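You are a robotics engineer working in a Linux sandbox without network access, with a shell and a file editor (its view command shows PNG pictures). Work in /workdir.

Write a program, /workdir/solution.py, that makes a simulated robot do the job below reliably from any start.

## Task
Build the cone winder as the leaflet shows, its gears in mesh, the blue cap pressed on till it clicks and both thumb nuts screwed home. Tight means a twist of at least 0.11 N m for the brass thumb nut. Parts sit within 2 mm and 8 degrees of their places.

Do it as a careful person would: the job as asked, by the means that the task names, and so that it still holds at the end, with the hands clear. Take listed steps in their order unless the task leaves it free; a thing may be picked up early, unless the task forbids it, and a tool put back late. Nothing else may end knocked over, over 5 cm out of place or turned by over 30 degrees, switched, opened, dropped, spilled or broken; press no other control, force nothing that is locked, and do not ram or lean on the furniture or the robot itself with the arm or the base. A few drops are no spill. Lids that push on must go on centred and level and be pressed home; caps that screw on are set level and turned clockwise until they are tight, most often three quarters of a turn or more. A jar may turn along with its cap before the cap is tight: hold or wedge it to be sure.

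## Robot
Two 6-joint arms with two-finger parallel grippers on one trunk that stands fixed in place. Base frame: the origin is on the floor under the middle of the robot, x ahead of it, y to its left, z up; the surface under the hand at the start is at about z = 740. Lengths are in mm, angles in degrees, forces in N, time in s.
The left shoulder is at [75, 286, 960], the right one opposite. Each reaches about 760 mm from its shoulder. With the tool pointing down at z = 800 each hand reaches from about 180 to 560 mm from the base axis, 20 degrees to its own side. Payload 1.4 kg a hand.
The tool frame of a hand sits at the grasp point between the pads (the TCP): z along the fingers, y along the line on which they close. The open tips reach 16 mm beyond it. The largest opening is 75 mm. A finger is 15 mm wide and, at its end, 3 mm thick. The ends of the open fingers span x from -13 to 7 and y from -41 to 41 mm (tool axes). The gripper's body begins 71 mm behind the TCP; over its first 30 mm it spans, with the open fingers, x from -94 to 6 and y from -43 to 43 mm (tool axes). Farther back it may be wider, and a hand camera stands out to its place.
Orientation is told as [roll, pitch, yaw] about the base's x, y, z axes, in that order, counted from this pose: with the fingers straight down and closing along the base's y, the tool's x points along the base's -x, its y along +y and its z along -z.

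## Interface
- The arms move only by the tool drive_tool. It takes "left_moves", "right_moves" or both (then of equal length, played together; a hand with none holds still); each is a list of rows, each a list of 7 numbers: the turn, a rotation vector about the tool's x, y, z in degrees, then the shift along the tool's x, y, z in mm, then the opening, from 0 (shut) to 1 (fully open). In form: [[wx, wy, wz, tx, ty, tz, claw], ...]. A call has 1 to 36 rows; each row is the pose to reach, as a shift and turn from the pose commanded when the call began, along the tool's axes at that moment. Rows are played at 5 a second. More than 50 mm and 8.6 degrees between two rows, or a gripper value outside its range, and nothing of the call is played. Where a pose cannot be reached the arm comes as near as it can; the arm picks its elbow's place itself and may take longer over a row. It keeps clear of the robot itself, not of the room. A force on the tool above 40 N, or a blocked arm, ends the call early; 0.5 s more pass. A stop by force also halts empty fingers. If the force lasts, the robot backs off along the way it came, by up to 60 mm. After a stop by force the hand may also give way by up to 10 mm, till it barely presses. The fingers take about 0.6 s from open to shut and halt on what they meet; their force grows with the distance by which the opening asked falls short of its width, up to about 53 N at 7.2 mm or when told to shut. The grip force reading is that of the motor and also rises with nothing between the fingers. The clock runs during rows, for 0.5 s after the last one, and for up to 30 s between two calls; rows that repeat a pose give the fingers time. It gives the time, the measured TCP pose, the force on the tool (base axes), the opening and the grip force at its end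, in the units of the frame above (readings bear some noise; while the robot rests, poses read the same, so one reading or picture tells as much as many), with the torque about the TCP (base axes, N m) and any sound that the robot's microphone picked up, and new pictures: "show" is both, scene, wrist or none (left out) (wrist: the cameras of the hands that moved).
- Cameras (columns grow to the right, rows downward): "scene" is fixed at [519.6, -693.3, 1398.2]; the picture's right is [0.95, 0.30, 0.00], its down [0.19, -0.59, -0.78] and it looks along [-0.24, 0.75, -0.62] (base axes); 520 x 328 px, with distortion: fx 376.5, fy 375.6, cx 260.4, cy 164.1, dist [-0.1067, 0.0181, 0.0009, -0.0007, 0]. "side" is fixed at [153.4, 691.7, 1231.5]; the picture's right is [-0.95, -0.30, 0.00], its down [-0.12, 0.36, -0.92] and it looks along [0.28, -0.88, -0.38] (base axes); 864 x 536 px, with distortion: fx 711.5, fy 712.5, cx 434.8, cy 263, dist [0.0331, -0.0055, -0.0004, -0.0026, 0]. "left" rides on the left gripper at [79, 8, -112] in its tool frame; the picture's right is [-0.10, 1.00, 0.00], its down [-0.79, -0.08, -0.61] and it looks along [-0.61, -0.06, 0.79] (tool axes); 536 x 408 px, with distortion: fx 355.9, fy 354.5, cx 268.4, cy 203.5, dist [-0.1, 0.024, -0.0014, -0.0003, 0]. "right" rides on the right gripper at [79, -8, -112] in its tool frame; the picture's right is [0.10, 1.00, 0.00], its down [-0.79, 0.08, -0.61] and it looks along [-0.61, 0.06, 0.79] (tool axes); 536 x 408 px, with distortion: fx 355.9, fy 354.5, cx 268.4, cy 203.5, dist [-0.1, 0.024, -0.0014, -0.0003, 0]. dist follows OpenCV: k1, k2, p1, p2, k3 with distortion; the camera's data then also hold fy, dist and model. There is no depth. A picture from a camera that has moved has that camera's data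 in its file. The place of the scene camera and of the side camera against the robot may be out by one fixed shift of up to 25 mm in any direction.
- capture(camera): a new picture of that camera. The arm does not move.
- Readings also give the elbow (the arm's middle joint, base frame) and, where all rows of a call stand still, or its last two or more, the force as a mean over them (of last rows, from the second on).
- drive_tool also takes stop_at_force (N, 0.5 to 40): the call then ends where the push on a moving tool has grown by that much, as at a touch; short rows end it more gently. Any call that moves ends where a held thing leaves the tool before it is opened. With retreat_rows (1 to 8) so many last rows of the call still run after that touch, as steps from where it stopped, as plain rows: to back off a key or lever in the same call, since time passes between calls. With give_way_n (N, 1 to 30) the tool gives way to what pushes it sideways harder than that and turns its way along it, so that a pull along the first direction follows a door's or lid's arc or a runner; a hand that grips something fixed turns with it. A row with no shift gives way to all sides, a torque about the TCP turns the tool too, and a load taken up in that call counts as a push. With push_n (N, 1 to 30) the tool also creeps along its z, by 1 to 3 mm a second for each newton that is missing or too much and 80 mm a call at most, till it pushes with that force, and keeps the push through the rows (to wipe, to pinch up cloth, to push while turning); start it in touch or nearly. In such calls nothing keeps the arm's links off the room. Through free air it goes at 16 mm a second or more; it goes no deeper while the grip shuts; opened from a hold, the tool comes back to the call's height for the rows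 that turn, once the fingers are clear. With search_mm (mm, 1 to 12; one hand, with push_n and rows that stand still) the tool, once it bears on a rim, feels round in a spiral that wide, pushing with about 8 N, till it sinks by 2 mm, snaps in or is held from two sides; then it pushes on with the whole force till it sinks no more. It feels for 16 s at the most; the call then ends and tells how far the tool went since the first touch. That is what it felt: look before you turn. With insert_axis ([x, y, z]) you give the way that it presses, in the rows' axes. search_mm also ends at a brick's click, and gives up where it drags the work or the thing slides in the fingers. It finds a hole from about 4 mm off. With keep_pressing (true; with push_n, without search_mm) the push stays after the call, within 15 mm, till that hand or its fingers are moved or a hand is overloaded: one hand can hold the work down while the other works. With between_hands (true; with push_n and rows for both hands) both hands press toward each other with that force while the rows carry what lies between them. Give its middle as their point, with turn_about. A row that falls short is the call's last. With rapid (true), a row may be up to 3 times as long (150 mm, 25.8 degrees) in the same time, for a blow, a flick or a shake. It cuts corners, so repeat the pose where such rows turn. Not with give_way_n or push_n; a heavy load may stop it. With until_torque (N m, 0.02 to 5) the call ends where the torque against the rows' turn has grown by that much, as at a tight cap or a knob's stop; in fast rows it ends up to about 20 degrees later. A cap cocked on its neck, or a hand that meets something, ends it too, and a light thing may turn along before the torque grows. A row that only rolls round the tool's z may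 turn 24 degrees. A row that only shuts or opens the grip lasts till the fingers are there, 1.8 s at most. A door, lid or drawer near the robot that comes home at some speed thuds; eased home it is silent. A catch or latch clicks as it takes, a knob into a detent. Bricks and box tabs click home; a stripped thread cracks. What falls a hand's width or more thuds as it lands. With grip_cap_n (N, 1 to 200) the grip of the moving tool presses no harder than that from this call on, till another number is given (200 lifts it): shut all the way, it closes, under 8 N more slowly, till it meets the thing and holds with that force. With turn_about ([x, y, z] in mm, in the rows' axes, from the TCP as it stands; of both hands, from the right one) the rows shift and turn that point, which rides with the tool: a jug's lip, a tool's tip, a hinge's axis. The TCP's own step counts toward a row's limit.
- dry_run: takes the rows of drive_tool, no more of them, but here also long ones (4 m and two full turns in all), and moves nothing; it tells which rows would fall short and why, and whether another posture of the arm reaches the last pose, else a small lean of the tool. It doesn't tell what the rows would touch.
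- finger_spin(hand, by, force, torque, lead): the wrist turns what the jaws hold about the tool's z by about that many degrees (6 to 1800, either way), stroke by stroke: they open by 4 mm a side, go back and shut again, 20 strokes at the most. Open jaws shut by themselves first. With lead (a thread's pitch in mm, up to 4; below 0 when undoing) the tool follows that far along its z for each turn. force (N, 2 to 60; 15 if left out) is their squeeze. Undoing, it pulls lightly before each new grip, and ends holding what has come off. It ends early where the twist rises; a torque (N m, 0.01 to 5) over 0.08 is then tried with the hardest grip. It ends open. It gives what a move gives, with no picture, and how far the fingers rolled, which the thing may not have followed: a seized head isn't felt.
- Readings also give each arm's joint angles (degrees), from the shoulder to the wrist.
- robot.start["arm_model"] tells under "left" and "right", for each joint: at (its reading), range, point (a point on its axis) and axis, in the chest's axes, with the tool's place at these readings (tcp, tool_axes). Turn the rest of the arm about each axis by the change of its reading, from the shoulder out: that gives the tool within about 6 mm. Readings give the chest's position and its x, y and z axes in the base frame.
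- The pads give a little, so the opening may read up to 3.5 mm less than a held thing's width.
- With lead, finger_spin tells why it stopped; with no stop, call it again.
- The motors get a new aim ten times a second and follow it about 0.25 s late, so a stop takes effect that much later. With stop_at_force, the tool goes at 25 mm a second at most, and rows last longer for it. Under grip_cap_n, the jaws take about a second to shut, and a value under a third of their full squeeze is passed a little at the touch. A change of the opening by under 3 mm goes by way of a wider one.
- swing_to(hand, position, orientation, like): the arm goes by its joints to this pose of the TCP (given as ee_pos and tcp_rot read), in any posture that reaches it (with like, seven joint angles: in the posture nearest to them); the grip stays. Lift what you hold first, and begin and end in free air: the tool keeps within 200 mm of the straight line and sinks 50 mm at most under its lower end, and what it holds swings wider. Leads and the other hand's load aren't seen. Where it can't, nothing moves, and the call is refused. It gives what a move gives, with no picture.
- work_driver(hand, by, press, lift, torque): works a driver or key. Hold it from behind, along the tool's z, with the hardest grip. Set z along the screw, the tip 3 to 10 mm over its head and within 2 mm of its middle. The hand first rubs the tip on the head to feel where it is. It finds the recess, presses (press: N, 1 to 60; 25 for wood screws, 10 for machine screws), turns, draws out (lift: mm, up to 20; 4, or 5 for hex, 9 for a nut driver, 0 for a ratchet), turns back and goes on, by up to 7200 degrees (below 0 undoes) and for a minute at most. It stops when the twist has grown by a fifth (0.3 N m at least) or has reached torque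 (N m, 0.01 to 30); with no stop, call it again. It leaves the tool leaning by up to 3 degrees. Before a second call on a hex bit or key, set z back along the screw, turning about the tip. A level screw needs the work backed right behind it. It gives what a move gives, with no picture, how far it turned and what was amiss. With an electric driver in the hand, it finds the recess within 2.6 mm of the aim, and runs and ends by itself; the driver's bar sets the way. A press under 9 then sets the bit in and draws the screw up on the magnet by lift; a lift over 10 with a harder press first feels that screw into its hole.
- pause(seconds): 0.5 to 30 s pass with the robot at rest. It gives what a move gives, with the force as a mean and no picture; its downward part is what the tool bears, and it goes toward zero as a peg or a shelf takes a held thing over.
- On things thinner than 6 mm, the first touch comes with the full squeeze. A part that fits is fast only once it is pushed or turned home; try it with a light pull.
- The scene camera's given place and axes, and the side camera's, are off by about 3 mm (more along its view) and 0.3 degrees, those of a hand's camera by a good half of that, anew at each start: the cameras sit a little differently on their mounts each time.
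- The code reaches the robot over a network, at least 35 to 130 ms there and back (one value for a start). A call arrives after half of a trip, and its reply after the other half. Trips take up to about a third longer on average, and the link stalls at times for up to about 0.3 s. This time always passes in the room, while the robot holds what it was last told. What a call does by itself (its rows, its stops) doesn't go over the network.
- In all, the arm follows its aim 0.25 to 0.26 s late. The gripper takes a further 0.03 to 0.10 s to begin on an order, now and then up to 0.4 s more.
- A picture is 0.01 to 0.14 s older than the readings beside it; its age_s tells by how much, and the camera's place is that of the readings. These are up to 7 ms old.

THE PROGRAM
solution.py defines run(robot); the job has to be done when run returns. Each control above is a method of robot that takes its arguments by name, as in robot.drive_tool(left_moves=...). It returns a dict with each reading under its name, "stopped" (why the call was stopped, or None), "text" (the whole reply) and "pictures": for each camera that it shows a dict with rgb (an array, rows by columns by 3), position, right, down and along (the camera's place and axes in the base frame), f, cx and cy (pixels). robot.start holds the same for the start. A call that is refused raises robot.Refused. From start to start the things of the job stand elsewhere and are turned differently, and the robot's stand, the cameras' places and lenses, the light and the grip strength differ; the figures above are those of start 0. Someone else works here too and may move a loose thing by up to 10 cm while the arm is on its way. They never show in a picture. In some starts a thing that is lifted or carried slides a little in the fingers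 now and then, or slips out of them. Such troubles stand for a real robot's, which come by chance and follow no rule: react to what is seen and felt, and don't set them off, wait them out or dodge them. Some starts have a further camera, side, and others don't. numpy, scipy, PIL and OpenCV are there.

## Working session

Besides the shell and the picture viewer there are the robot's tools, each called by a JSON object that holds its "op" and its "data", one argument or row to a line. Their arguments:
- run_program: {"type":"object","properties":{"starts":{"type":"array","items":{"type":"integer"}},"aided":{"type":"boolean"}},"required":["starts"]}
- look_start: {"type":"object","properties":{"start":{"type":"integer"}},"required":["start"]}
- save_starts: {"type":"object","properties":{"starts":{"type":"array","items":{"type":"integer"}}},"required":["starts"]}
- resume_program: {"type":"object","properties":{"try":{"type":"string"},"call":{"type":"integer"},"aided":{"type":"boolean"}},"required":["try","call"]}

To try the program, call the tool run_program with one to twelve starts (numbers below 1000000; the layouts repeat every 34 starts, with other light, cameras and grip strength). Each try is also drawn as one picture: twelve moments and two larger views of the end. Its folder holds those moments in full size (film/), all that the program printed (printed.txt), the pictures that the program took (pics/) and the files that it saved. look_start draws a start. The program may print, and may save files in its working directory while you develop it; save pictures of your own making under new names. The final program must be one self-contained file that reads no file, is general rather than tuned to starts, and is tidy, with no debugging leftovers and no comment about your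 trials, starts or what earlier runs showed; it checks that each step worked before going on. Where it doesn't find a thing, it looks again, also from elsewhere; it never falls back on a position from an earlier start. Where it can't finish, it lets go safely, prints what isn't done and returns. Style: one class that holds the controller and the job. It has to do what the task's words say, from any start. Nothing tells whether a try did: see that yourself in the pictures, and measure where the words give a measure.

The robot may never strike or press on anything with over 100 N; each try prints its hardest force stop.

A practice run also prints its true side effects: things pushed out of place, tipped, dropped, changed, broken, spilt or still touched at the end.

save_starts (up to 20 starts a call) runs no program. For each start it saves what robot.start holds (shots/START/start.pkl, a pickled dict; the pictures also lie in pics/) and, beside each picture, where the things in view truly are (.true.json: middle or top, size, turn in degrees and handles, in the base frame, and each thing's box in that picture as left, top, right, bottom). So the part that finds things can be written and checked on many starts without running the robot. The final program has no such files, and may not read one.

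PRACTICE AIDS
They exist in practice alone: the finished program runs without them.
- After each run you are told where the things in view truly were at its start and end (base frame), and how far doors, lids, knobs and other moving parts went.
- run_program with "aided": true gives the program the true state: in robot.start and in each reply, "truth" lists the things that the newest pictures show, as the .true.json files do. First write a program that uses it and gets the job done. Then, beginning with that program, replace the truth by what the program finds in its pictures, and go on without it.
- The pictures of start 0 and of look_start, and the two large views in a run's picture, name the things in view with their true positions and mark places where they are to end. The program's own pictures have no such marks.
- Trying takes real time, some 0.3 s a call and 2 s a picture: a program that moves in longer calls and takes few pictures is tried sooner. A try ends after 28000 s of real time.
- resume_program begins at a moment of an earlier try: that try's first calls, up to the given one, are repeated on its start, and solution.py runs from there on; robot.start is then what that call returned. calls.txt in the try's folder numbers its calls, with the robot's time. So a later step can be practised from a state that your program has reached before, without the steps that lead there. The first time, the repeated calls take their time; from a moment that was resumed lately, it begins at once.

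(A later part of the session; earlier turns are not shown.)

{"op": "run_program", "data": {
  "starts": [78,79,80,81,82,83,84,85,86,87,88,89],
  "aided": true
}}

```text
start 78: the program ran to its end; ended at 957 s after 572 calls; force stops 0; side effects: none; picture: runs/032_start78/film.png
truly, at the start (base frame, mm): large gear wheel middle [549.0, 152.0, 763.0], turned -84.0 degrees; brass gear wheel middle [630.0, -225.0, 749.0], turned -63.0 degrees; small gear wheel middle [542.0, -171.0, 762.0], turned -88.0 degrees; crank handle middle [455.0, 149.0, 766.0], turned -92.0 degrees; cone plate middle [374.0, -20.0, 746.0], turned -114.0 degrees; winding cone middle [483.0, -261.0, 770.0], turned -79.0 degrees; yarn guide middle [551.0, -245.0, 787.0], turned -59.0 degrees; brass thumb nut middle [387.0, 86.0, 747.0], turned -102.0 degrees; brass thumb nut middle [451.0, 48.0, 747.0], turned -63.0 degrees; blue cap middle [373.0, 157.0, 747.0], turned -97.0 degrees; black peg middle [480.0, 345.0, 761.0], turned -90.0 degrees; black peg middle [480.0, 305.0, 761.0], turned -90.0 degrees; black peg middle [520.0, 345.0, 761.0], turned -90.0 degrees; black peg middle [480.0, 265.0, 761.0], turned -90.0 degrees; black peg middle [520.0, 305.0, 761.0], turned -90.0 degrees; black peg middle [560.0, 345.0, 761.0], turned -90.0 degrees
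truly, at the end (base frame, mm): large gear wheel middle [565.0, 26.0, 779.0], turned -84.0 degrees; brass gear wheel middle [565.0, -35.0, 765.0], turned -37.0 degrees; small gear wheel middle [565.0, -73.0, 778.0], turned -83.0 degrees; crank handle middle [562.0, 51.0, 816.0], turned -85.0 degrees; cone plate middle [565.0, -73.0, 796.0], turned -82.0 degrees; winding cone middle [565.0, -73.0, 832.0], turned -78.0 degrees; yarn guide middle [551.0, -245.0, 787.0], turned -59.0 degrees; brass thumb nut middle [565.0, 26.0, 810.0], turned -114.0 degrees; brass thumb nut middle [565.0, -73.0, 870.0], turned -94.0 degrees; blue cap middle [565.0, -35.0, 782.0], turned -109.0 degrees; black peg middle [480.0, 345.0, 761.0], turned -90.0 degrees; black peg middle [480.0, 305.0, 761.0], turned -90.0 degrees; black peg middle [480.0, 265.0, 761.0], turned -90.0 degrees; black peg middle [520.0, 345.0, 761.0], turned -90.0 degrees; black peg middle [520.0, 305.0, 761.0], turned -90.0 degrees; black peg middle [520.0, 265.0, 761.0], turned -90.0 degrees
Stopped, as the right hand was held up. Not done: nut over the cone, yarn guide.
end 956.9

start 79: the program ran to its end; ended at 795 s after 431 calls; force stops 0; side effects: none; picture: runs/032_start79/film.png
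truly, at the start (base frame, mm): large gear wheel middle [466.0, 109.0, 763.0], turned -84.0 degrees; brass gear wheel middle [527.0, -261.0, 749.0], turned -77.0 degrees; small gear wheel middle [427.0, -257.0, 762.0], turned -104.0 degrees; crank handle middle [379.0, 74.0, 766.0], turned -110.0 degrees; cone plate middle [352.0, -165.0, 746.0], turned -96.0 degrees; winding cone middle [302.0, -237.0, 770.0], turned -60.0 degrees; yarn guide middle [393.0, -313.0, 787.0], turned -80.0 degrees; brass thumb nut middle [311.0, -14.0, 747.0], turned -79.0 degrees; brass thumb nut middle [265.0, -87.0, 747.0], turned -88.0 degrees; blue cap middle [291.0, 65.0, 747.0], turned -114.0 degrees; black peg middle [380.0, 295.0, 761.0], turned -90.0 degrees; black peg middle [380.0, 255.0, 761.0], turned -90.0 degrees; black peg middle [380.0, 215.0, 761.0], turned -90.0 degrees; black peg middle [420.0, 295.0, 761.0], turned -90.0 degrees; black peg middle [420.0, 255.0, 761.0], turned -90.0 degrees; black peg middle [420.0, 215.0, 761.0], turned -90.0 degrees
truly, at the end (base frame, mm): large gear wheel middle [465.0, -24.0, 779.0], turned -90.0 degrees; brass gear wheel middle [465.0, -84.0, 765.0], turned -8.0 degrees; small gear wheel middle [465.0, -123.0, 778.0], turned -127.0 degrees; crank handle middle [465.0, 1.0, 816.0], turned -91.0 degrees; cone plate middle [465.0, -123.0, 796.0], turned -127.0 degrees; winding cone middle [465.0, -123.0, 832.0], turned -59.0 degrees; yarn guide middle [423.0, -163.0, 801.0], turned -91.0 degrees; brass thumb nut middle [465.0, -24.0, 810.0], turned -43.0 degrees; brass thumb nut middle [465.0, -122.0, 870.0], turned -156.0 degrees; blue cap middle [465.0, -85.0, 782.0], turned -36.0 degrees; black peg middle [380.0,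 295.0, 761.0], turned -90.0 degrees; black peg middle [420.0, 295.0, 761.0], turned -90.0 degrees; black peg middle [380.0, 255.0, 761.0], turned -90.0 degrees; black peg middle [420.0, 255.0, 761.0], turned -90.0 degrees; black peg middle [460.0, 295.0, 761.0], turned -90.0 degrees; black peg middle [380.0, 215.0, 761.0], turned -90.0 degrees
end 795.3

start 80: the program ran to its end; ended at 984 s after 580 calls; force stops 0; side effects: none; picture: runs/032_start80/film.png
truly, at the start (base frame, mm): large gear wheel middle [514.0, 160.0, 763.0], turned -79.0 degrees; brass gear wheel middle [543.0, -211.0, 749.0], turned -99.0 degrees; small gear wheel middle [472.0, -172.0, 762.0], turned -85.0 degrees; crank handle middle [290.0, 82.0, 766.0], turned -86.0 degrees; cone plate middle [314.0, -58.0, 746.0], turned -114.0 degrees; winding cone middle [348.0, -206.0, 770.0], turned -73.0 degrees; yarn guide middle [451.0, -272.0, 787.0], turned -56.0 degrees; brass thumb nut middle [417.0, 64.0, 747.0], turned -94.0 degrees; brass thumb nut middle [399.0, -6.0, 747.0], turned -99.0 degrees; blue cap middle [369.0, 198.0, 747.0], turned -78.0 degrees; black peg middle [430.0, 345.0, 761.0], turned -90.0 degrees; black peg middle [430.0, 305.0, 761.0], turned -90.0 degrees; black peg middle [470.0, 345.0, 761.0], turned -90.0 degrees; black peg middle [430.0, 265.0, 761.0], turned -90.0 degrees; black peg middle [470.0, 305.0, 761.0], turned -90.0 degrees; black peg middle [510.0, 345.0, 761.0], turned -90.0 degrees
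truly, at the end (base frame, mm): large gear wheel middle [515.0, 26.0, 779.0], turned -86.0 degrees; brass gear wheel middle [515.0, -35.0, 765.0], turned -60.0 degrees; small gear wheel middle [515.0, -73.0, 778.0], turned -100.0 degrees; crank handle middle [513.0, 51.0, 816.0], turned -86.0 degrees; cone plate middle [515.0, -73.0, 796.0], turned -10.0 degrees; winding cone middle [515.0, -73.0, 832.0], turned -68.0 degrees; yarn guide middle [473.0, -113.0, 801.0], turned -90.0 degrees; brass thumb nut middle [515.0, 26.0, 810.0], turned -94.0 degrees; brass thumb nut middle [515.0, -73.0, 870.0], turned -100.0 degrees; blue cap middle [515.0, -35.0, 782.0], turned -120.0 degrees; black peg middle [430.0, 345.0, 761.0], turned -90.0 degrees; black peg middle [430.0, 305.0, 761.0], turned -90.0 degrees; black peg middle [430.0, 265.0, 761.0], turned -90.0 degrees; black peg middle [470.0, 345.0, 761.0], turned -90.0 degrees; black peg middle [470.0, 305.0, 761.0], turned -90.0 degrees; black peg middle [470.0, 265.0, 761.0], turned -90.0 degrees
end 983.8

start 81: the program ran to its end; ended at 816 s after 447 calls; force stops 0; side effects: none; picture: runs/032_start81/film.png
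truly, at the start (base frame, mm): large gear wheel middle [461.0, 158.0, 763.0], turned -85.0 degrees; brass gear wheel middle [519.0, -239.0, 749.0], turned -61.0 degrees; small gear wheel middle [450.0, -239.0, 762.0], turned -78.0 degrees; crank handle middle [347.0, 188.0, 766.0], turned -92.0 degrees; cone plate middle [311.0, -104.0, 746.0], turned -75.0 degrees; winding cone middle [324.0, -206.0, 770.0], turned -112.0 degrees; yarn guide middle [266.0, -191.0, 787.0], turned -104.0 degrees; brass thumb nut middle [295.0, 43.0, 747.0], turned -124.0 degrees; brass thumb nut middle [366.0, 58.0, 747.0], turned -67.0 degrees; blue cap middle [235.0, 127.0, 747.0], turned -113.0 degrees; black peg middle [380.0, 265.0, 761.0], turned -90.0 degrees; black peg middle [420.0, 265.0, 761.0], turned -90.0 degrees; black peg middle [380.0, 305.0, 761.0], turned -90.0 degrees; black peg middle [460.0, 265.0, 761.0], turned -90.0 degrees; black peg middle [420.0, 305.0, 761.0], turned -90.0 degrees; black peg middle [380.0, 345.0, 761.0], turned -90.0 degrees
truly, at the end (base frame, mm): large gear wheel middle [465.0, 26.0, 779.0], turned -90.0 degrees; brass gear wheel middle [465.0, -35.0, 765.0], turned 6.0 degrees; small gear wheel middle [465.0, -73.0, 778.0], turned -79.0 degrees; crank handle middle [465.0, 51.0, 816.0], turned -90.0 degrees; cone plate middle [465.0, -73.0, 796.0], turned -79.0 degrees; winding cone middle [464.0, -73.0, 832.0], turned -110.0 degrees; yarn guide middle [423.0, -113.0, 801.0], turned 90.0 degrees; brass thumb nut middle [465.0, -72.0, 870.0], turned -81.0 degrees; brass thumb nut middle [465.0, 26.0, 810.0], turned -68.0 degrees; blue cap middle [465.0, -35.0, 782.0], turned -131.0 degrees; black peg middle [380.0, 305.0,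 761.0], turned -90.0 degrees; black peg middle [420.0, 345.0, 761.0], turned -90.0 degrees; black peg middle [380.0, 265.0, 761.0], turned -90.0 degrees; black peg middle [420.0, 305.0, 761.0], turned -90.0 degrees; black peg middle [460.0, 345.0, 761.0], turned -90.0 degrees; black peg middle [420.0, 265.0, 761.0], turned -90.0 degrees
end 816.3

start 82: the program ran to its end; ended at 778 s after 434 calls; force stops 0; side effects: none; picture: runs/032_start82/film.png
truly, at the start (base frame, mm): large gear wheel middle [514.0, 172.0, 763.0], turned -107.0 degrees; brass gear wheel middle [516.0, -176.0, 749.0], turned -86.0 degrees; small gear wheel middle [430.0, -208.0, 762.0], turned -104.0 degrees; crank handle middle [420.0, 184.0, 766.0], turned -109.0 degrees; cone plate middle [291.0, -122.0, 746.0], turned -87.0 degrees; winding cone middle [339.0, -202.0, 770.0], turned -116.0 degrees; yarn guide middle [488.0, -264.0, 787.0], turned -56.0 degrees; brass thumb nut middle [251.0, 27.0, 747.0], turned -53.0 degrees; brass thumb nut middle [332.0, -22.0, 747.0], turned -88.0 degrees; blue cap middle [336.0, 99.0, 747.0], turned -105.0 degrees; black peg middle [380.0, 265.0, 761.0], turned -90.0 degrees; black peg middle [420.0, 265.0, 761.0], turned -90.0 degrees; black peg middle [380.0, 305.0, 761.0], turned -90.0 degrees; black peg middle [460.0, 265.0, 761.0], turned -90.0 degrees; black peg middle [420.0, 305.0, 761.0], turned -90.0 degrees; black peg middle [380.0, 345.0, 761.0], turned -90.0 degrees
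truly, at the end (base frame, mm): large gear wheel middle [465.0, 26.0, 779.0], turned -91.0 degrees; brass gear wheel middle [465.0, -35.0, 765.0], turned -6.0 degrees; small gear wheel middle [465.0, -73.0, 778.0], turned -101.0 degrees; crank handle middle [465.0, 51.0, 816.0], turned -92.0 degrees; cone plate middle [465.0, -73.0, 796.0], turned -101.0 degrees; winding cone middle [465.0, -72.0, 832.0], turned -116.0 degrees; yarn guide middle [423.0, -113.0, 801.0], turned -90.0 degrees; brass thumb nut middle [465.0, -72.0, 870.0], turned -125.0 degrees; brass thumb nut middle [465.0, 26.0, 810.0], turned -87.0 degrees; blue cap middle [465.0, -35.0, 782.0], turned -51.0 degrees; black peg middle [380.0, 345.0, 761.0], turned -90.0 degrees; black peg middle [380.0, 305.0, 761.0], turned -90.0 degrees; black peg middle [420.0, 345.0, 761.0], turned -90.0 degrees; black peg middle [380.0, 265.0, 761.0], turned -90.0 degrees; black peg middle [420.0, 305.0, 761.0], turned -90.0 degrees; black peg middle [460.0, 345.0, 761.0], turned -90.0 degrees
end 777.9

start 83: the program ran to its end; ended at 853 s after 479 calls; force stops 0; side effects: none; picture: runs/032_start83/film.png
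truly, at the start (base frame, mm): large gear wheel middle [533.0, 177.0, 763.0], turned -100.0 degrees; brass gear wheel middle [554.0, -192.0, 749.0], turned -105.0 degrees; small gear wheel middle [446.0, -177.0, 762.0], turned -69.0 degrees; crank handle middle [401.0, 183.0, 766.0], turned -109.0 degrees; cone plate middle [336.0, -91.0, 746.0], turned -115.0 degrees; winding cone middle [362.0, -208.0, 770.0], turned -124.0 degrees; yarn guide middle [535.0, -295.0, 787.0], turned -120.0 degrees; brass thumb nut middle [300.0, -2.0, 747.0], turned -95.0 degrees; brass thumb nut middle [328.0, 43.0, 747.0], turned -93.0 degrees; blue cap middle [423.0, 100.0, 747.0], turned -109.0 degrees; black peg middle [430.0, 345.0, 761.0], turned -90.0 degrees; black peg middle [430.0, 305.0, 761.0], turned -90.0 degrees; black peg middle [470.0, 345.0, 761.0], turned -90.0 degrees; black peg middle [430.0, 265.0, 761.0], turned -90.0 degrees; black peg middle [470.0, 305.0, 761.0], turned -90.0 degrees; black peg middle [510.0, 345.0, 761.0], turned -90.0 degrees
truly, at the end (base frame, mm): large gear wheel middle [515.0, 26.0, 779.0], turned -82.0 degrees; brass gear wheel middle [515.0, -35.0, 765.0], turned -61.0 degrees; small gear wheel middle [515.0, -73.0, 778.0], turned -49.0 degrees; crank handle middle [511.0, 50.0, 816.0], turned -82.0 degrees; cone plate middle [515.0, -73.0, 796.0], turned -141.0 degrees; winding cone middle [515.0, -73.0, 832.0], turned -27.0 degrees; yarn guide middle [473.0, -113.0, 801.0], turned -90.0 degrees; brass thumb nut middle [515.0, -73.0, 870.0], turned -149.0 degrees; brass thumb nut middle [515.0, 26.0, 810.0], turned -51.0 degrees; blue cap middle [515.0, -35.0, 782.0], turned -116.0 degrees; black peg middle [430.0, 345.0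, 761.0], turned -90.0 degrees; black peg middle [430.0, 305.0, 761.0], turned -90.0 degrees; black peg middle [470.0, 345.0, 761.0], turned -90.0 degrees; black peg middle [430.0, 265.0, 761.0], turned -90.0 degrees; black peg middle [470.0, 305.0, 761.0], turned -90.0 degrees; black peg middle [470.0, 265.0, 761.0], turned -90.0 degrees
end 853.1

start 84: the program ran to its end; ended at 846 s after 479 calls; force stops 0; side effects: none; picture: runs/032_start84/film.png
truly, at the start (base frame, mm): large gear wheel middle [505.0, 103.0, 763.0], turned -62.0 degrees; brass gear wheel middle [513.0, -282.0, 749.0], turned -78.0 degrees; small gear wheel middle [385.0, -249.0, 762.0], turned -86.0 degrees; crank handle middle [367.0, 133.0, 766.0], turned -69.0 degrees; cone plate middle [301.0, -112.0, 746.0], turned -97.0 degrees; winding cone middle [358.0, -313.0, 770.0], turned -83.0 degrees; yarn guide middle [268.0, -192.0, 787.0], turned -73.0 degrees; brass thumb nut middle [279.0, -9.0, 747.0], turned -113.0 degrees; brass thumb nut middle [348.0, -42.0, 747.0], turned -97.0 degrees; blue cap middle [358.0, 20.0, 747.0], turned -116.0 degrees; black peg middle [380.0, 215.0, 761.0], turned -90.0 degrees; black peg middle [420.0, 215.0, 761.0], turned -90.0 degrees; black peg middle [380.0, 255.0, 761.0], turned -90.0 degrees; black peg middle [460.0, 215.0, 761.0], turned -90.0 degrees; black peg middle [420.0, 255.0, 761.0], turned -90.0 degrees; black peg middle [380.0, 295.0, 761.0], turned -90.0 degrees
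truly, at the end (base frame, mm): large gear wheel middle [465.0, -24.0, 779.0], turned -90.0 degrees; brass gear wheel middle [465.0, -85.0, 765.0], turned -133.0 degrees; small gear wheel middle [465.0, -122.0, 778.0], turned -81.0 degrees; crank handle middle [465.0, 1.0, 816.0], turned -90.0 degrees; cone plate middle [466.0, -123.0, 796.0], turned -81.0 degrees; winding cone middle [465.0, -123.0, 832.0], turned -83.0 degrees; yarn guide middle [423.0, -163.0, 801.0], turned 88.0 degrees; brass thumb nut middle [465.0, -122.0, 870.0], turned -166.0 degrees; brass thumb nut middle [465.0, -24.0, 810.0], turned -98.0 degrees; blue cap middle [465.0, -85.0, 782.0], turned -62.0 degrees; black peg middle [380.0, 295.0, 761.0], turned -90.0 degrees; black peg middle [420.0, 295.0, 761.0], turned -90.0 degrees; black peg middle [380.0, 255.0, 761.0], turned -90.0 degrees; black peg middle [420.0, 255.0, 761.0], turned -90.0 degrees; black peg middle [460.0, 295.0, 761.0], turned -90.0 degrees; black peg middle [380.0, 215.0, 761.0], turned -90.0 degrees
end 846.0

start 85: the program ran to its end; ended at 900 s after 520 calls; force stops 0; side effects: none; picture: runs/032_start85/film.png
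truly, at the start (base frame, mm): large gear wheel middle [480.0, 182.0, 763.0], turned -96.0 degrees; brass gear wheel middle [522.0, -191.0, 749.0], turned -111.0 degrees; small gear wheel middle [390.0, -208.0, 762.0], turned -99.0 degrees; crank handle middle [369.0, 120.0, 766.0], turned -101.0 degrees; cone plate middle [277.0, -108.0, 746.0], turned -119.0 degrees; winding cone middle [256.0, -193.0, 770.0], turned -119.0 degrees; yarn guide middle [517.0, -259.0, 787.0], turned -94.0 degrees; brass thumb nut middle [282.0, 45.0, 747.0], turned -115.0 degrees; brass thumb nut middle [342.0, -20.0, 747.0], turned -77.0 degrees; blue cap middle [310.0, 132.0, 747.0], turned -102.0 degrees; black peg middle [380.0, 265.0, 761.0], turned -90.0 degrees; black peg middle [420.0, 265.0, 761.0], turned -90.0 degrees; black peg middle [380.0, 305.0, 761.0], turned -90.0 degrees; black peg middle [460.0, 265.0, 761.0], turned -90.0 degrees; black peg middle [420.0, 305.0, 761.0], turned -90.0 degrees; black peg middle [500.0, 265.0, 761.0], turned -90.0 degrees
truly, at the end (base frame, mm): large gear wheel middle [465.0, 26.0, 779.0], turned -91.0 degrees; brass gear wheel middle [465.0, -35.0, 765.0], turned -45.0 degrees; small gear wheel middle [465.0, -73.0, 778.0], turned -101.0 degrees; crank handle middle [466.0, 51.0, 816.0], turned -92.0 degrees; cone plate middle [465.0, -72.0, 796.0], turned 169.0 degrees; winding cone middle [465.0, -73.0, 832.0], turned 103.0 degrees; yarn guide middle [423.0, -113.0, 801.0], turned -90.0 degrees; brass thumb nut middle [465.0, -72.0, 870.0], turned -167.0 degrees; brass thumb nut middle [465.0, 26.0, 810.0], turned -76.0 degrees; blue cap middle [465.0, -35.0, 782.0], turned -18.0 degrees; black peg middle [380.0, 345.0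, 761.0], turned -90.0 degrees; black peg middle [380.0, 305.0, 761.0], turned -90.0 degrees; black peg middle [420.0, 345.0, 761.0], turned -90.0 degrees; black peg middle [420.0, 305.0, 761.0], turned -90.0 degrees; black peg middle [380.0, 265.0, 761.0], turned -90.0 degrees; black peg middle [460.0, 345.0, 761.0], turned -90.0 degrees
end 899.5

start 86: the program ran to its end; ended at 273 s after 154 calls; force stops 0; side effects: none; picture: runs/032_start86/film.png
truly, at the start (base frame, mm): large gear wheel middle [467.0, 159.0, 763.0], turned -88.0 degrees; brass gear wheel middle [482.0, -246.0, 749.0], turned -66.0 degrees; small gear wheel middle [506.0, -170.0, 762.0], turned -76.0 degrees; crank handle middle [247.0, 115.0, 766.0], turned -92.0 degrees; cone plate middle [327.0, -98.0, 746.0], turned -118.0 degrees; winding cone middle [400.0, -261.0, 770.0], turned -82.0 degrees; yarn guide middle [378.0, -204.0, 787.0], turned -87.0 degrees; brass thumb nut middle [366.0, 38.0, 747.0], turned -100.0 degrees; brass thumb nut middle [307.0, 11.0, 747.0], turned -63.0 degrees; blue cap middle [301.0, 83.0, 747.0], turned -80.0 degrees; black peg middle [380.0, 265.0, 761.0], turned -90.0 degrees; black peg middle [420.0, 265.0, 761.0], turned -90.0 degrees; black peg middle [380.0, 305.0, 761.0], turned -90.0 degrees; black peg middle [460.0, 265.0, 761.0], turned -90.0 degrees; black peg middle [420.0, 305.0, 761.0], turned -90.0 degrees; black peg middle [380.0, 345.0, 761.0], turned -90.0 degrees
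truly, at the end (base frame, mm): large gear wheel middle [465.0, 26.0, 779.0], turned -91.0 degrees; brass gear wheel middle [465.0, -35.0, 765.0], turned -6.0 degrees; small gear wheel middle [465.0, -73.0, 778.0], turned -72.0 degrees; crank handle middle [247.0, 115.0, 766.0], turned -92.0 degrees; cone plate middle [327.0, -98.0, 746.0], turned -118.0 degrees; winding cone middle [400.0, -261.0, 770.0], turned -82.0 degrees; yarn guide middle [378.0, -204.0, 787.0], turned -87.0 degrees; brass thumb nut middle [366.0, 38.0, 747.0], turned -100.0 degrees; brass thumb nut middle [307.0, 11.0, 747.0], turned -63.0 degrees; blue cap middle [301.0, 83.0, 747.0], turned -80.0 degrees; black peg middle [380.0, 265.0, 761.0], turned -90.0 degrees; black peg middle [420.0, 265.0, 761.0], turned -90.0 degrees; black peg middle [380.0, 305.0, 761.0], turned -90.0 degrees; black peg middle [460.0, 265.0, 761.0], turned -90.0 degrees; black peg middle [420.0, 305.0, 761.0], turned -90.0 degrees; black peg middle [500.0, 265.0, 761.0], turned -90.0 degrees
Stopped, as the left hand didn't get where it was sent. Not done: crank, blue cap, cone plate, cone, nut over the crank, nut over the cone, yarn guide.
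The hands aren't back at rest, as the left hand didn't get where it was sent.
end 273.1

start 87: the program ran to its end; ended at 826 s after 464 calls; force stops 0; side effects: none; picture: runs/032_start87/film.png
truly, at the start (base frame, mm): large gear wheel middle [556.0, 114.0, 763.0], turned -126.0 degrees; brass gear wheel middle [564.0, -271.0, 749.0], turned -110.0 degrees; small gear wheel middle [488.0, -243.0, 762.0], turned -122.0 degrees; crank handle middle [459.0, 98.0, 766.0], turned -67.0 degrees; cone plate middle [386.0, -97.0, 746.0], turned -81.0 degrees; winding cone middle [309.0, -212.0, 770.0], turned -96.0 degrees; yarn guide middle [468.0, -307.0, 787.0], turned -123.0 degrees; brass thumb nut middle [315.0, -90.0, 747.0], turned -84.0 degrees; brass thumb nut middle [375.0, 2.0, 747.0], turned -82.0 degrees; blue cap middle [295.0, -27.0, 747.0], turned -80.0 degrees; black peg middle [430.0, 215.0, 761.0], turned -90.0 degrees; black peg middle [430.0, 255.0, 761.0], turned -90.0 degrees; black peg middle [470.0, 215.0, 761.0], turned -90.0 degrees; black peg middle [470.0, 255.0, 761.0], turned -90.0 degrees; black peg middle [430.0, 295.0, 761.0], turned -90.0 degrees; black peg middle [510.0, 215.0, 761.0], turned -90.0 degrees
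truly, at the end (base frame, mm): large gear wheel middle [515.0, -24.0, 779.0], turned 179.0 degrees; brass gear wheel middle [515.0, -85.0, 765.0], turned -56.0 degrees; small gear wheel middle [515.0, -122.0, 778.0], turned -112.0 degrees; crank handle middle [515.0, 0.0, 816.0], turned -91.0 degrees; cone plate middle [515.0, -122.0, 796.0], turned -22.0 degrees; winding cone middle [515.0, -122.0, 832.0], turned -68.0 degrees; yarn guide middle [473.0, -163.0, 801.0], turned 90.0 degrees; brass thumb nut middle [515.0, -123.0, 870.0], turned -45.0 degrees; brass thumb nut middle [515.0, -24.0, 810.0], turned -82.0 degrees; blue cap middle [515.0, -85.0, 782.0], turned -154.0 degrees; black peg middle [430.0, 295.0, 761.0], turned -90.0 degrees; black peg middle [430.0, 255.0, 761.0], turned -90.0 degrees; black peg middle [470.0, 295.0, 761.0], turned -90.0 degrees; black peg middle [430.0, 215.0, 761.0], turned -90.0 degrees; black peg middle [470.0, 255.0, 761.0], turned -90.0 degrees; black peg middle [510.0, 295.0, 761.0], turned -90.0 degrees
end 826.1

start 88: the program ran to its end; ended at 773 s after 423 calls; force stops 0; side effects: none; picture: runs/032_start88/film.png
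truly, at the start (base frame, mm): large gear wheel middle [474.0, 161.0, 763.0], turned -74.0 degrees; brass gear wheel middle [541.0, -234.0, 749.0], turned -95.0 degrees; small gear wheel middle [395.0, -191.0, 762.0], turned -58.0 degrees; crank handle middle [378.0, 185.0, 766.0], turned -79.0 degrees; cone plate middle [323.0, -106.0, 746.0], turned -122.0 degrees; winding cone middle [295.0, -201.0, 770.0], turned -109.0 degrees; yarn guide middle [341.0, -290.0, 787.0], turned -122.0 degrees; brass thumb nut middle [250.0, 22.0, 747.0], turned -103.0 degrees; brass thumb nut middle [367.0, 79.0, 747.0], turned -99.0 degrees; blue cap middle [297.0, 203.0, 747.0], turned -120.0 degrees; black peg middle [380.0, 345.0, 761.0], turned -90.0 degrees; black peg middle [380.0, 305.0, 761.0], turned -90.0 degrees; black peg middle [420.0, 345.0, 761.0], turned -90.0 degrees; black peg middle [420.0, 305.0, 761.0], turned -90.0 degrees; black peg middle [380.0, 265.0, 761.0], turned -90.0 degrees; black peg middle [460.0, 345.0, 761.0], turned -90.0 degrees
truly, at the end (base frame, mm): large gear wheel middle [465.0, 26.0, 779.0], turned -88.0 degrees; brass gear wheel middle [465.0, -35.0, 765.0], turned -31.0 degrees; small gear wheel middle [465.0, -73.0, 778.0], turned -57.0 degrees; crank handle middle [463.0, 51.0, 816.0], turned -86.0 degrees; cone plate middle [465.0, -73.0, 796.0], turned -148.0 degrees; winding cone middle [465.0, -72.0, 832.0], turned -56.0 degrees; yarn guide middle [423.0, -113.0, 801.0], turned 89.0 degrees; brass thumb nut middle [465.0, -72.0, 870.0], turned -175.0 degrees; brass thumb nut middle [465.0, 26.0, 810.0], turned -99.0 degrees; blue cap middle [465.0, -35.0, 782.0], turned -53.0 degrees; black peg middle [380.0, 345.0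, 761.0], turned -90.0 degrees; black peg middle [380.0, 305.0, 761.0], turned -90.0 degrees; black peg middle [420.0, 345.0, 761.0], turned -90.0 degrees; black peg middle [380.0, 265.0, 761.0], turned -90.0 degrees; black peg middle [420.0, 305.0, 761.0], turned -90.0 degrees; black peg middle [460.0, 345.0, 761.0], turned -90.0 degrees
end 773.0

start 89: the program ran to its end; ended at 795 s after 445 calls; force stops 0; side effects: none; picture: runs/032_start89/film.png
truly, at the start (base frame, mm): large gear wheel middle [460.0, 147.0, 763.0], turned -69.0 degrees; brass gear wheel middle [517.0, -247.0, 749.0], turned -104.0 degrees; small gear wheel middle [380.0, -205.0, 762.0], turned -76.0 degrees; crank handle middle [368.0, 100.0, 766.0], turned -105.0 degrees; cone plate middle [349.0, -125.0, 746.0], turned -83.0 degrees; winding cone middle [276.0, -207.0, 770.0], turned -55.0 degrees; yarn guide middle [398.0, -299.0, 787.0], turned -76.0 degrees; brass thumb nut middle [283.0, 71.0, 747.0], turned -70.0 degrees; brass thumb nut middle [330.0, 8.0, 747.0], turned -70.0 degrees; blue cap middle [303.0, 159.0, 747.0], turned -60.0 degrees; black peg middle [380.0, 265.0, 761.0], turned -90.0 degrees; black peg middle [420.0, 265.0, 761.0], turned -90.0 degrees; black peg middle [380.0, 305.0, 761.0], turned -90.0 degrees; black peg middle [460.0, 265.0, 761.0], turned -90.0 degrees; black peg middle [420.0, 305.0, 761.0], turned -90.0 degrees; black peg middle [380.0, 345.0, 761.0], turned -90.0 degrees
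truly, at the end (base frame, mm): large gear wheel middle [465.0, 26.0, 779.0], turned -90.0 degrees; brass gear wheel middle [465.0, -35.0, 765.0], turned -27.0 degrees; small gear wheel middle [465.0, -72.0, 778.0], turned -67.0 degrees; crank handle middle [465.0, 51.0, 816.0], turned -91.0 degrees; cone plate middle [465.0, -73.0, 796.0], turned -68.0 degrees; winding cone middle [465.0, -72.0, 832.0], turned 171.0 degrees; yarn guide middle [423.0, -113.0, 801.0], turned -92.0 degrees; brass thumb nut middle [465.0, -72.0, 870.0], turned -130.0 degrees; brass thumb nut middle [465.0, 26.0, 810.0], turned -69.0 degrees; blue cap middle [465.0, -35.0, 782.0], turned -126.0 degrees; black peg middle [380.0, 345.0, 761.0], turned -90.0 degrees; black peg middle [380.0, 305.0, 761.0], turned -90.0 degrees; black peg middle [420.0, 345.0, 761.0], turned -90.0 degrees; black peg middle [380.0, 265.0, 761.0], turned -90.0 degrees; black peg middle [420.0, 305.0, 761.0], turned -90.0 degrees; black peg middle [460.0, 345.0, 761.0], turned -90.0 degrees
end 794.9
```

```bash
cd /workdir/dev && python brief.py 032
```

```text
032_start78 950/1855 small:r30 x (.55 0.1) brass:r40 x (.58 0.7) large:l30 x (.68 0.3) crank:l30 xoxoxol25 xoxxoxoxo (.39 0.6) cap:r35 r35 x (.72 -0.4) plate:r30 r30 x (.61 -0.7) cone:r30 x (.54 1.7) n.crank:l35 x (.56 -1.7) n.cone:r30 xo (.48 -1.5)
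    [140 240/616] TROUBLE the crank didn't go onto its square
    [140 240/619] set down [572.3 131.1 740.3] 30.92 0.29 2.72 3.14
    [557 928/1823]   ROBOT ['stopped in row 9 (right hand): the held thing left the tool; the commanded pose is now the measured one']
    [557 928/1823] TROUBLE the right hand was held up
    [564 940/1841]   ROBOT ['stopped in row 10 (right hand): the held thing left the tool; the commanded pose is now the measured one'
    [564 940/1841] TROUBLE the right hand was held up
    [571 950/1855]   ROBOT ['stopped in row 1 (right hand): the held thing left the tool; the commanded pose is now the measured one']
    [571 950/1855] TROUBLE the right hand was held up
032_start79 791/1551 small:r15 x (.69 0.5) brass:r10 x (.66 0.6) large:l25 x (.69 0.3) crank:l20 x (.53 0.4) cap:r5 x (.74 0.1) plate:r25 x (.62 -0.2) cone:r5 x (.63 1.4) n.crank:r15 x (.68 1.2) n.cone:r10 x (.65 1.4) guide:r0 xxx (.59 2.9)
032_start80 979/1915 small:r25 x (.63 0.3) brass:r40 x (.63 0.4) large:l25 x (.71 0.2) crank:l15 xxxxxxxxxoxoxoxoxxxoxol20 xoxoxoxoxox (.51 0.9) cap:l35 x (.70 -0.6) plate:r30 x (.62 -0.6) cone:r20 x (.60 0.9) n.crank:l25 x (.52 0.1) n.cone:r25 x (.61 -0.1) guide:r0 x (.56 2.8)
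    [202 297/735] TROUBLE the crank didn't find its place
    [202 297/737] set down [522.2 129.  740.5] 14.93 0.79 -56.56 3.17
032_start81 812/1593 small:r20 x (.62 0.4) brass:r10 x (.60 2.4) large:l15 x (.74 0.4) crank:l10 x (.54 1.3) cap:r10 x (.73 0.5) plate:r25 x (.68 -0.3) cone:r15 x (.62 0.6) n.crank:l15 x (.66 0.7) n.cone:r15 x (.66 0.7) guide:r0 x (.57 2.7)
    [408 760/1514]   ROBOT ['stopped in row 8 (right hand): the held thing left the tool; the commanded pose is now the measured one']
    [408 760/1514] TROUBLE the right hand was held up
032_start82 773/1536 small:r15 x (.64 0.5) brass:r10 xx (.67 0.8) large:l15 l15 x (.74 0.2) crank:l10 l5 x (.53 1.6) cap:r10 x (.70 0.5) plate:r25 x (.61 0.2) cone:r15 x (.61 1.2) n.crank:l15 x (.65 -0.1) n.cone:r15 x (.60 1.5) guide:r0 x (.56 2.7)
032_start83 848/1633 small:r25 x (.62 0.1) brass:r15 xx (.75 0.8) large:l25 l25  (.15 58.7)l25 x (.75 0.3) crank:l20 x (.57 1.1) cap:r35 x (.72 -0.6) plate:r25 x (.65 -0.2) cone:r20  (.16 72.8)r20 x (.72 1.1) n.crank:l25 x (.60 0.2) n.cone:r20 x (.68 -0.2) guide:r25 x (.63 -0.2)
    [75 136/341]   ROBOT ['stopped in row 8 (left hand): the held thing left the tool; the commanded pose is now the measured one']
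    [75 136/341] TROUBLE the large gear slipped out of the fingers
    [195 305/717] TROUBLE the cone isn't where it was
032_start84 842/1685 small:r15 x (.67 1.1) brass:r5 r10  (.10 -0.9)r40 xxxxx (.64 0.4) large:l20 l20 x (.75 -0.1) crank:l15 x (.48 1.7) cap:r10 xx (.67 0.5) plate:r25 xo (.64 -0.) cone:r10 x (.62 0.6) n.crank:r15 x (.65 0.6) n.cone:r10 x (.67 1.7) guide:r0 x (.56 2.5)
    [37 88/247] TROUBLE the brass gear isn't where it was
032_start85 895/1769 small:r15 x (.62 0.6) brass:r10 x (.61 0.8) large:l15  (.14 58.4)l15 l15 x (.77 0.5) crank:l10 xo (.58 0.7) cap:r10 x (.68 0.6) plate:r25 x (.65 0.1) cone:r0 x (.64 2.) n.crank:l15 x (.66 1.5) n.cone:r15 xx (.65 -0.) guide:r0 xxx (.55 5.7)r30 r40 r25 xxx (.54 0.2)
    [58 113/300] TROUBLE the large gear isn't where it was
    [467 817/1635] TROUBLE the yarn guide doesn't sit on its seat
    [480 840/1672] TROUBLE the yarn guide slid in the fingers
    [480 840/1676] set down [ 376.9 -119.4  740. ] 37.27 0.10 81.28 2.10
032_start86 273/638 small:r15 x (.60 0.7) brass:r10  (.11 9.8)r10 x (.66 1.3) large:l15 x (.73 0.9) crank:l5 l5 l5 l5 l5 l5 l5 l5 l5 l5 l5 l5 l5 l5 l5 
    [40 97/280] TROUBLE the brass gear isn't where it was
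    [114 207/517] TROUBLE the crank isn't where it was
    [117 216/532]   ROBOT ['left hand out of reach, approached as far as the arm can: row 13 (row 13: joint 6 at its end (1 is at the 
    [117 216/532] TROUBLE the left hand didn't get where it was sent
    [120 221/540]   ROBOT ['left hand out of reach, approached as far as the arm can: row 2 (row 2: joint 6 at its end (1 is at the sh
    [120 221/540] TROUBLE the left hand didn't get where it was sent
    [123 226/550]   ROBOT ['left hand out of reach, approached as far as the arm can: row 2 (row 2: joint 6 at its end (1 is at the sh
    [123 226/550] TROUBLE the left hand didn't get where it was sent
032_start87 821/1597 small:r20 x (.61 0.4) brass:r10 x (.63 0.5) large:l30 l30 x (.75 -0.1) crank:l25 x (.51 1.8) cap:r35 x (.76 -0.6) plate:r25 x (.65 -0.1) cone:r15 x (.63 0.8) n.crank:r30 x (.49 0.2) n.cone:r20 x (.64 1.3) guide:r0 x (.54 2.3)
032_start88 768/1530 small:r15 x (.65 1.7) brass:r10 x (.63 1.2) large:l15 x (.76 0.2) crank:l10 x (.54 2.4) cap:l0 x (.70 0.6) plate:r25 x (.65 -0.1) cone:r15 x (.64 0.8) n.crank:l15 x (.61 0.7) n.cone:r15 x (.64 0.8) guide:r0 x (.58 2.6)
032_start89 790/1583 small:r15 x (.66 1.6) brass:r10 x (.69 0.9) large:l15 l15 x (.75 -0.1) crank:l10 x (.55 0.4) cap:r35 x (.61 -0.8) plate:r25 x (.55 -0.1) cone:r0 x (.62 0.5) n.crank:l15 x (.63 -0.4) n.cone:r15 x (.64 -0.2) guide:r0 xx (.61 2.5)
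```

```bash
cd /workdir/runs && sed -n '/STEP crank/,$p' 032_start86/log.txt | cut -c1-220 | head -14; echo; sed -n '/STEP nut over the cone/,$p' 032_start78/log.txt | grep -v "  look\|lowered" | cut -c1-200 | tail -32
```

```text
[103 187/467] STEP crank
[106 191/474]   look 28 l [450.3  31.5 871.7] h-33.3 t14.8 base True 0.74 132 [-1.3 -1.  -0.8 -0.   0.1 -0.1] sd [0.1 0.1 0.2]
[106 191/474] square 0.70 89.49 T465,26,779 y-91 t0 f756
[106 191/476] plan crank left 5.00 -66.00 -65.54 1.73
[108 195/485]   look 29 l [254.  140.3 833.8] h-65.9 t5.0 base True 0.58 18 [ 0.5 -0.   1.7 -0.1 -0.2  0. ] sd [0.8 0.5 0.6]
[108 195/486] located crank 0.52 [   0.    -3.6    0.6    0.    -0.1 -179.4] T247,115,766 y-92 t0 f740
[108 195/486] located thumb nut 0.58 [-0.7 -4.9 -0.2  0.  -0.  -0. ] T366,38,747 y-100 t0 f740;307,11,747 y-63 t0 f740
[108 195/488] plan crank left 5.00 -90.00 89.88 93.37
[110 199/498]   look 30 l [251.3  75.7 837.3] h-89.7 t5.3 base True 0.65 55 [ 0.6 -0.2  0.5  0.1 -0.  -0. ] sd [0.5 0.9 0.6]
[110 199/498] located crank 0.47 [  0.1  -1.1  -0.7  -0.    0.  177.8] T247,115,766 y-92 t0 f740
[110 199/498] located blue cap 0.84 [-1.  -4.8  0.3  0.   0.   0. ] T301,83,747 y-80 t0 f740
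[110 199/498] located thumb nut 0.53 [-0.1 -5.9 -0.1  0.  -0.   0. ] T366,38,747 y-100 t0 f740;307,11,747 y-63 t0 f740
[110 199/498] located thumb nut 0.58 [ 0.1 -0.9 -0.  -0.  -0.  -0. ] T366,38,747 y-100 t0 f740;307,11,747 y-63 t0 f740
[110 199/500] plan crank left 5.00 -66.00 -63.93 1.74

[461 722/1526] held 23.90 0.64 44.92 [ 0.1  0.  -0.1  0.  -0.  -0. ] T565,26,810 y-114 t0 f803;562,-70,901 y-66 t0 f894
[464 726/1532]   hole 0 0 [-0.1 -0.2] [1.8 0.8] 1.73
[465 729/1537]   rubbed [ 4.6 -0.1] 6.55
[469 732/1542] seated thumb nut 0.48 41.70 [ 0.1 -0.3 -1.5  0.1  0.2  0.1] T565,26,810 y-114 t0 f803;565,-73,878 y-65 t0 f870
[469 732/1543] turning right 45.00 90.00 -42.00 90.00
[475 742/1554]   nut 0.29 [-0.  -0.   7.1] T565,26,810 y-114 t0 f803;565,-73,878 y-65 t0 f870
[480 753/1569]   nut 0.60 [ 0.1 -0.   6.2] T565,26,810 y-114 t0 f803;565,-73,877 y161 t0 f870
[485 764/1585]   nut 0.57 [0.6 0.1 5.9] T565,26,810 y-114 t0 f803;565,-73,877 y28 t0 f869
[490 776/1601]   nut 0.60 [0.5 0.2 5.6] T565,26,810 y-114 t0 f803;565,-73,876 y-107 t0 f869
[495 787/1618]   nut 0.60 [0.8 0.1 4.5] T565,26,810 y-114 t0 f803;565,-73,876 y118 t0 f868
[500 798/1633]   nut 0.33 [-0.3 -0.   4.5] T565,26,810 y-114 t0 f803;565,-73,875 y-17 t0 f868
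[505 810/1650]   nut 0.32 [-0.3 -0.   4.4] T565,26,810 y-114 t0 f803;565,-73,875 y-151 t0 f867
[510 822/1665]   nut 0.56 [0.6 0.  3.2] T565,26,810 y-114 t0 f803;565,-73,874 y73 t0 f867
[515 833/1683]   nut 0.64 [0.8 0.1 3.4] T565,26,810 y-114 t0 f803;565,-73,874 y-60 t0 f866
[520 844/1698]   nut 0.34 [0.4 0.1 3.8] T565,26,810 y-114 t0 f803;565,-73,873 y164 t0 f866
[525 856/1713]   nut 0.31 [-0.1  0.   4. ] T565,26,810 y-114 t0 f803;565,-73,873 y29 t0 f866
[530 867/1730]   nut 0.26 [0.2 0.1 4.4] T565,26,810 y-114 t0 f803;565,-73,873 y-107 t0 f865
[535 878/1749]   nut 0.26 [ 0.3 -0.   3.2] T565,26,810 y-114 t0 f803;565,-73,872 y117 t0 f865
[540 890/1765]   nut 0.27 [0.4 0.1 3.4] T565,26,810 y-114 t0 f803;565,-73,872 y-16 t0 f864
[545 901/1783]   nut 0.33 [0.8 0.1 2.4] T565,26,810 y-114 t0 f803;565,-73,871 y-149 t0 f864
[550 912/1800]   nut 0.31 [0.7 0.1 3.4] T565,26,810 y-114 t0 f803;565,-73,871 y77 t0 f863
[555 924/1817]   nut 0.24 [ 0.  -0.   3.6] T565,26,810 y-114 t0 f803;565,-73,870 y-56 t0 f863
[557 928/1823]   ROBOT ['stopped in row 9 (right hand): the held thing left the tool; the commanded pose is now the measured one']
[557 928/1823] TROUBLE the right hand was held up
[559 930/1827] turning right 45.00 90.00 -42.00 90.00
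[562 936/1834]   nut 0.30 [0.3 0.  2.4] T565,26,810 y-114 t0 f803;565,-73,870 y-83 t0 f863
[564 940/1841]   ROBOT ['stopped in row 10 (right hand): the held thing left the tool; the commanded pose is now the measured one']
[564 940/1841] TROUBLE the right hand was held up
[566 942/1845] turning right 45.00 90.00 -42.00 90.00
[570 949/1853]   nut 0.23 [-0.   0.   2.7] T565,26,810 y-114 t0 f803;565,-73,870 y-94 t0 f863
[571 950/1855]   ROBOT ['stopped in row 1 (right hand): the held thing left the tool; the commanded pose is now the measured one']
[571 950/1855] TROUBLE the right hand was held up
```

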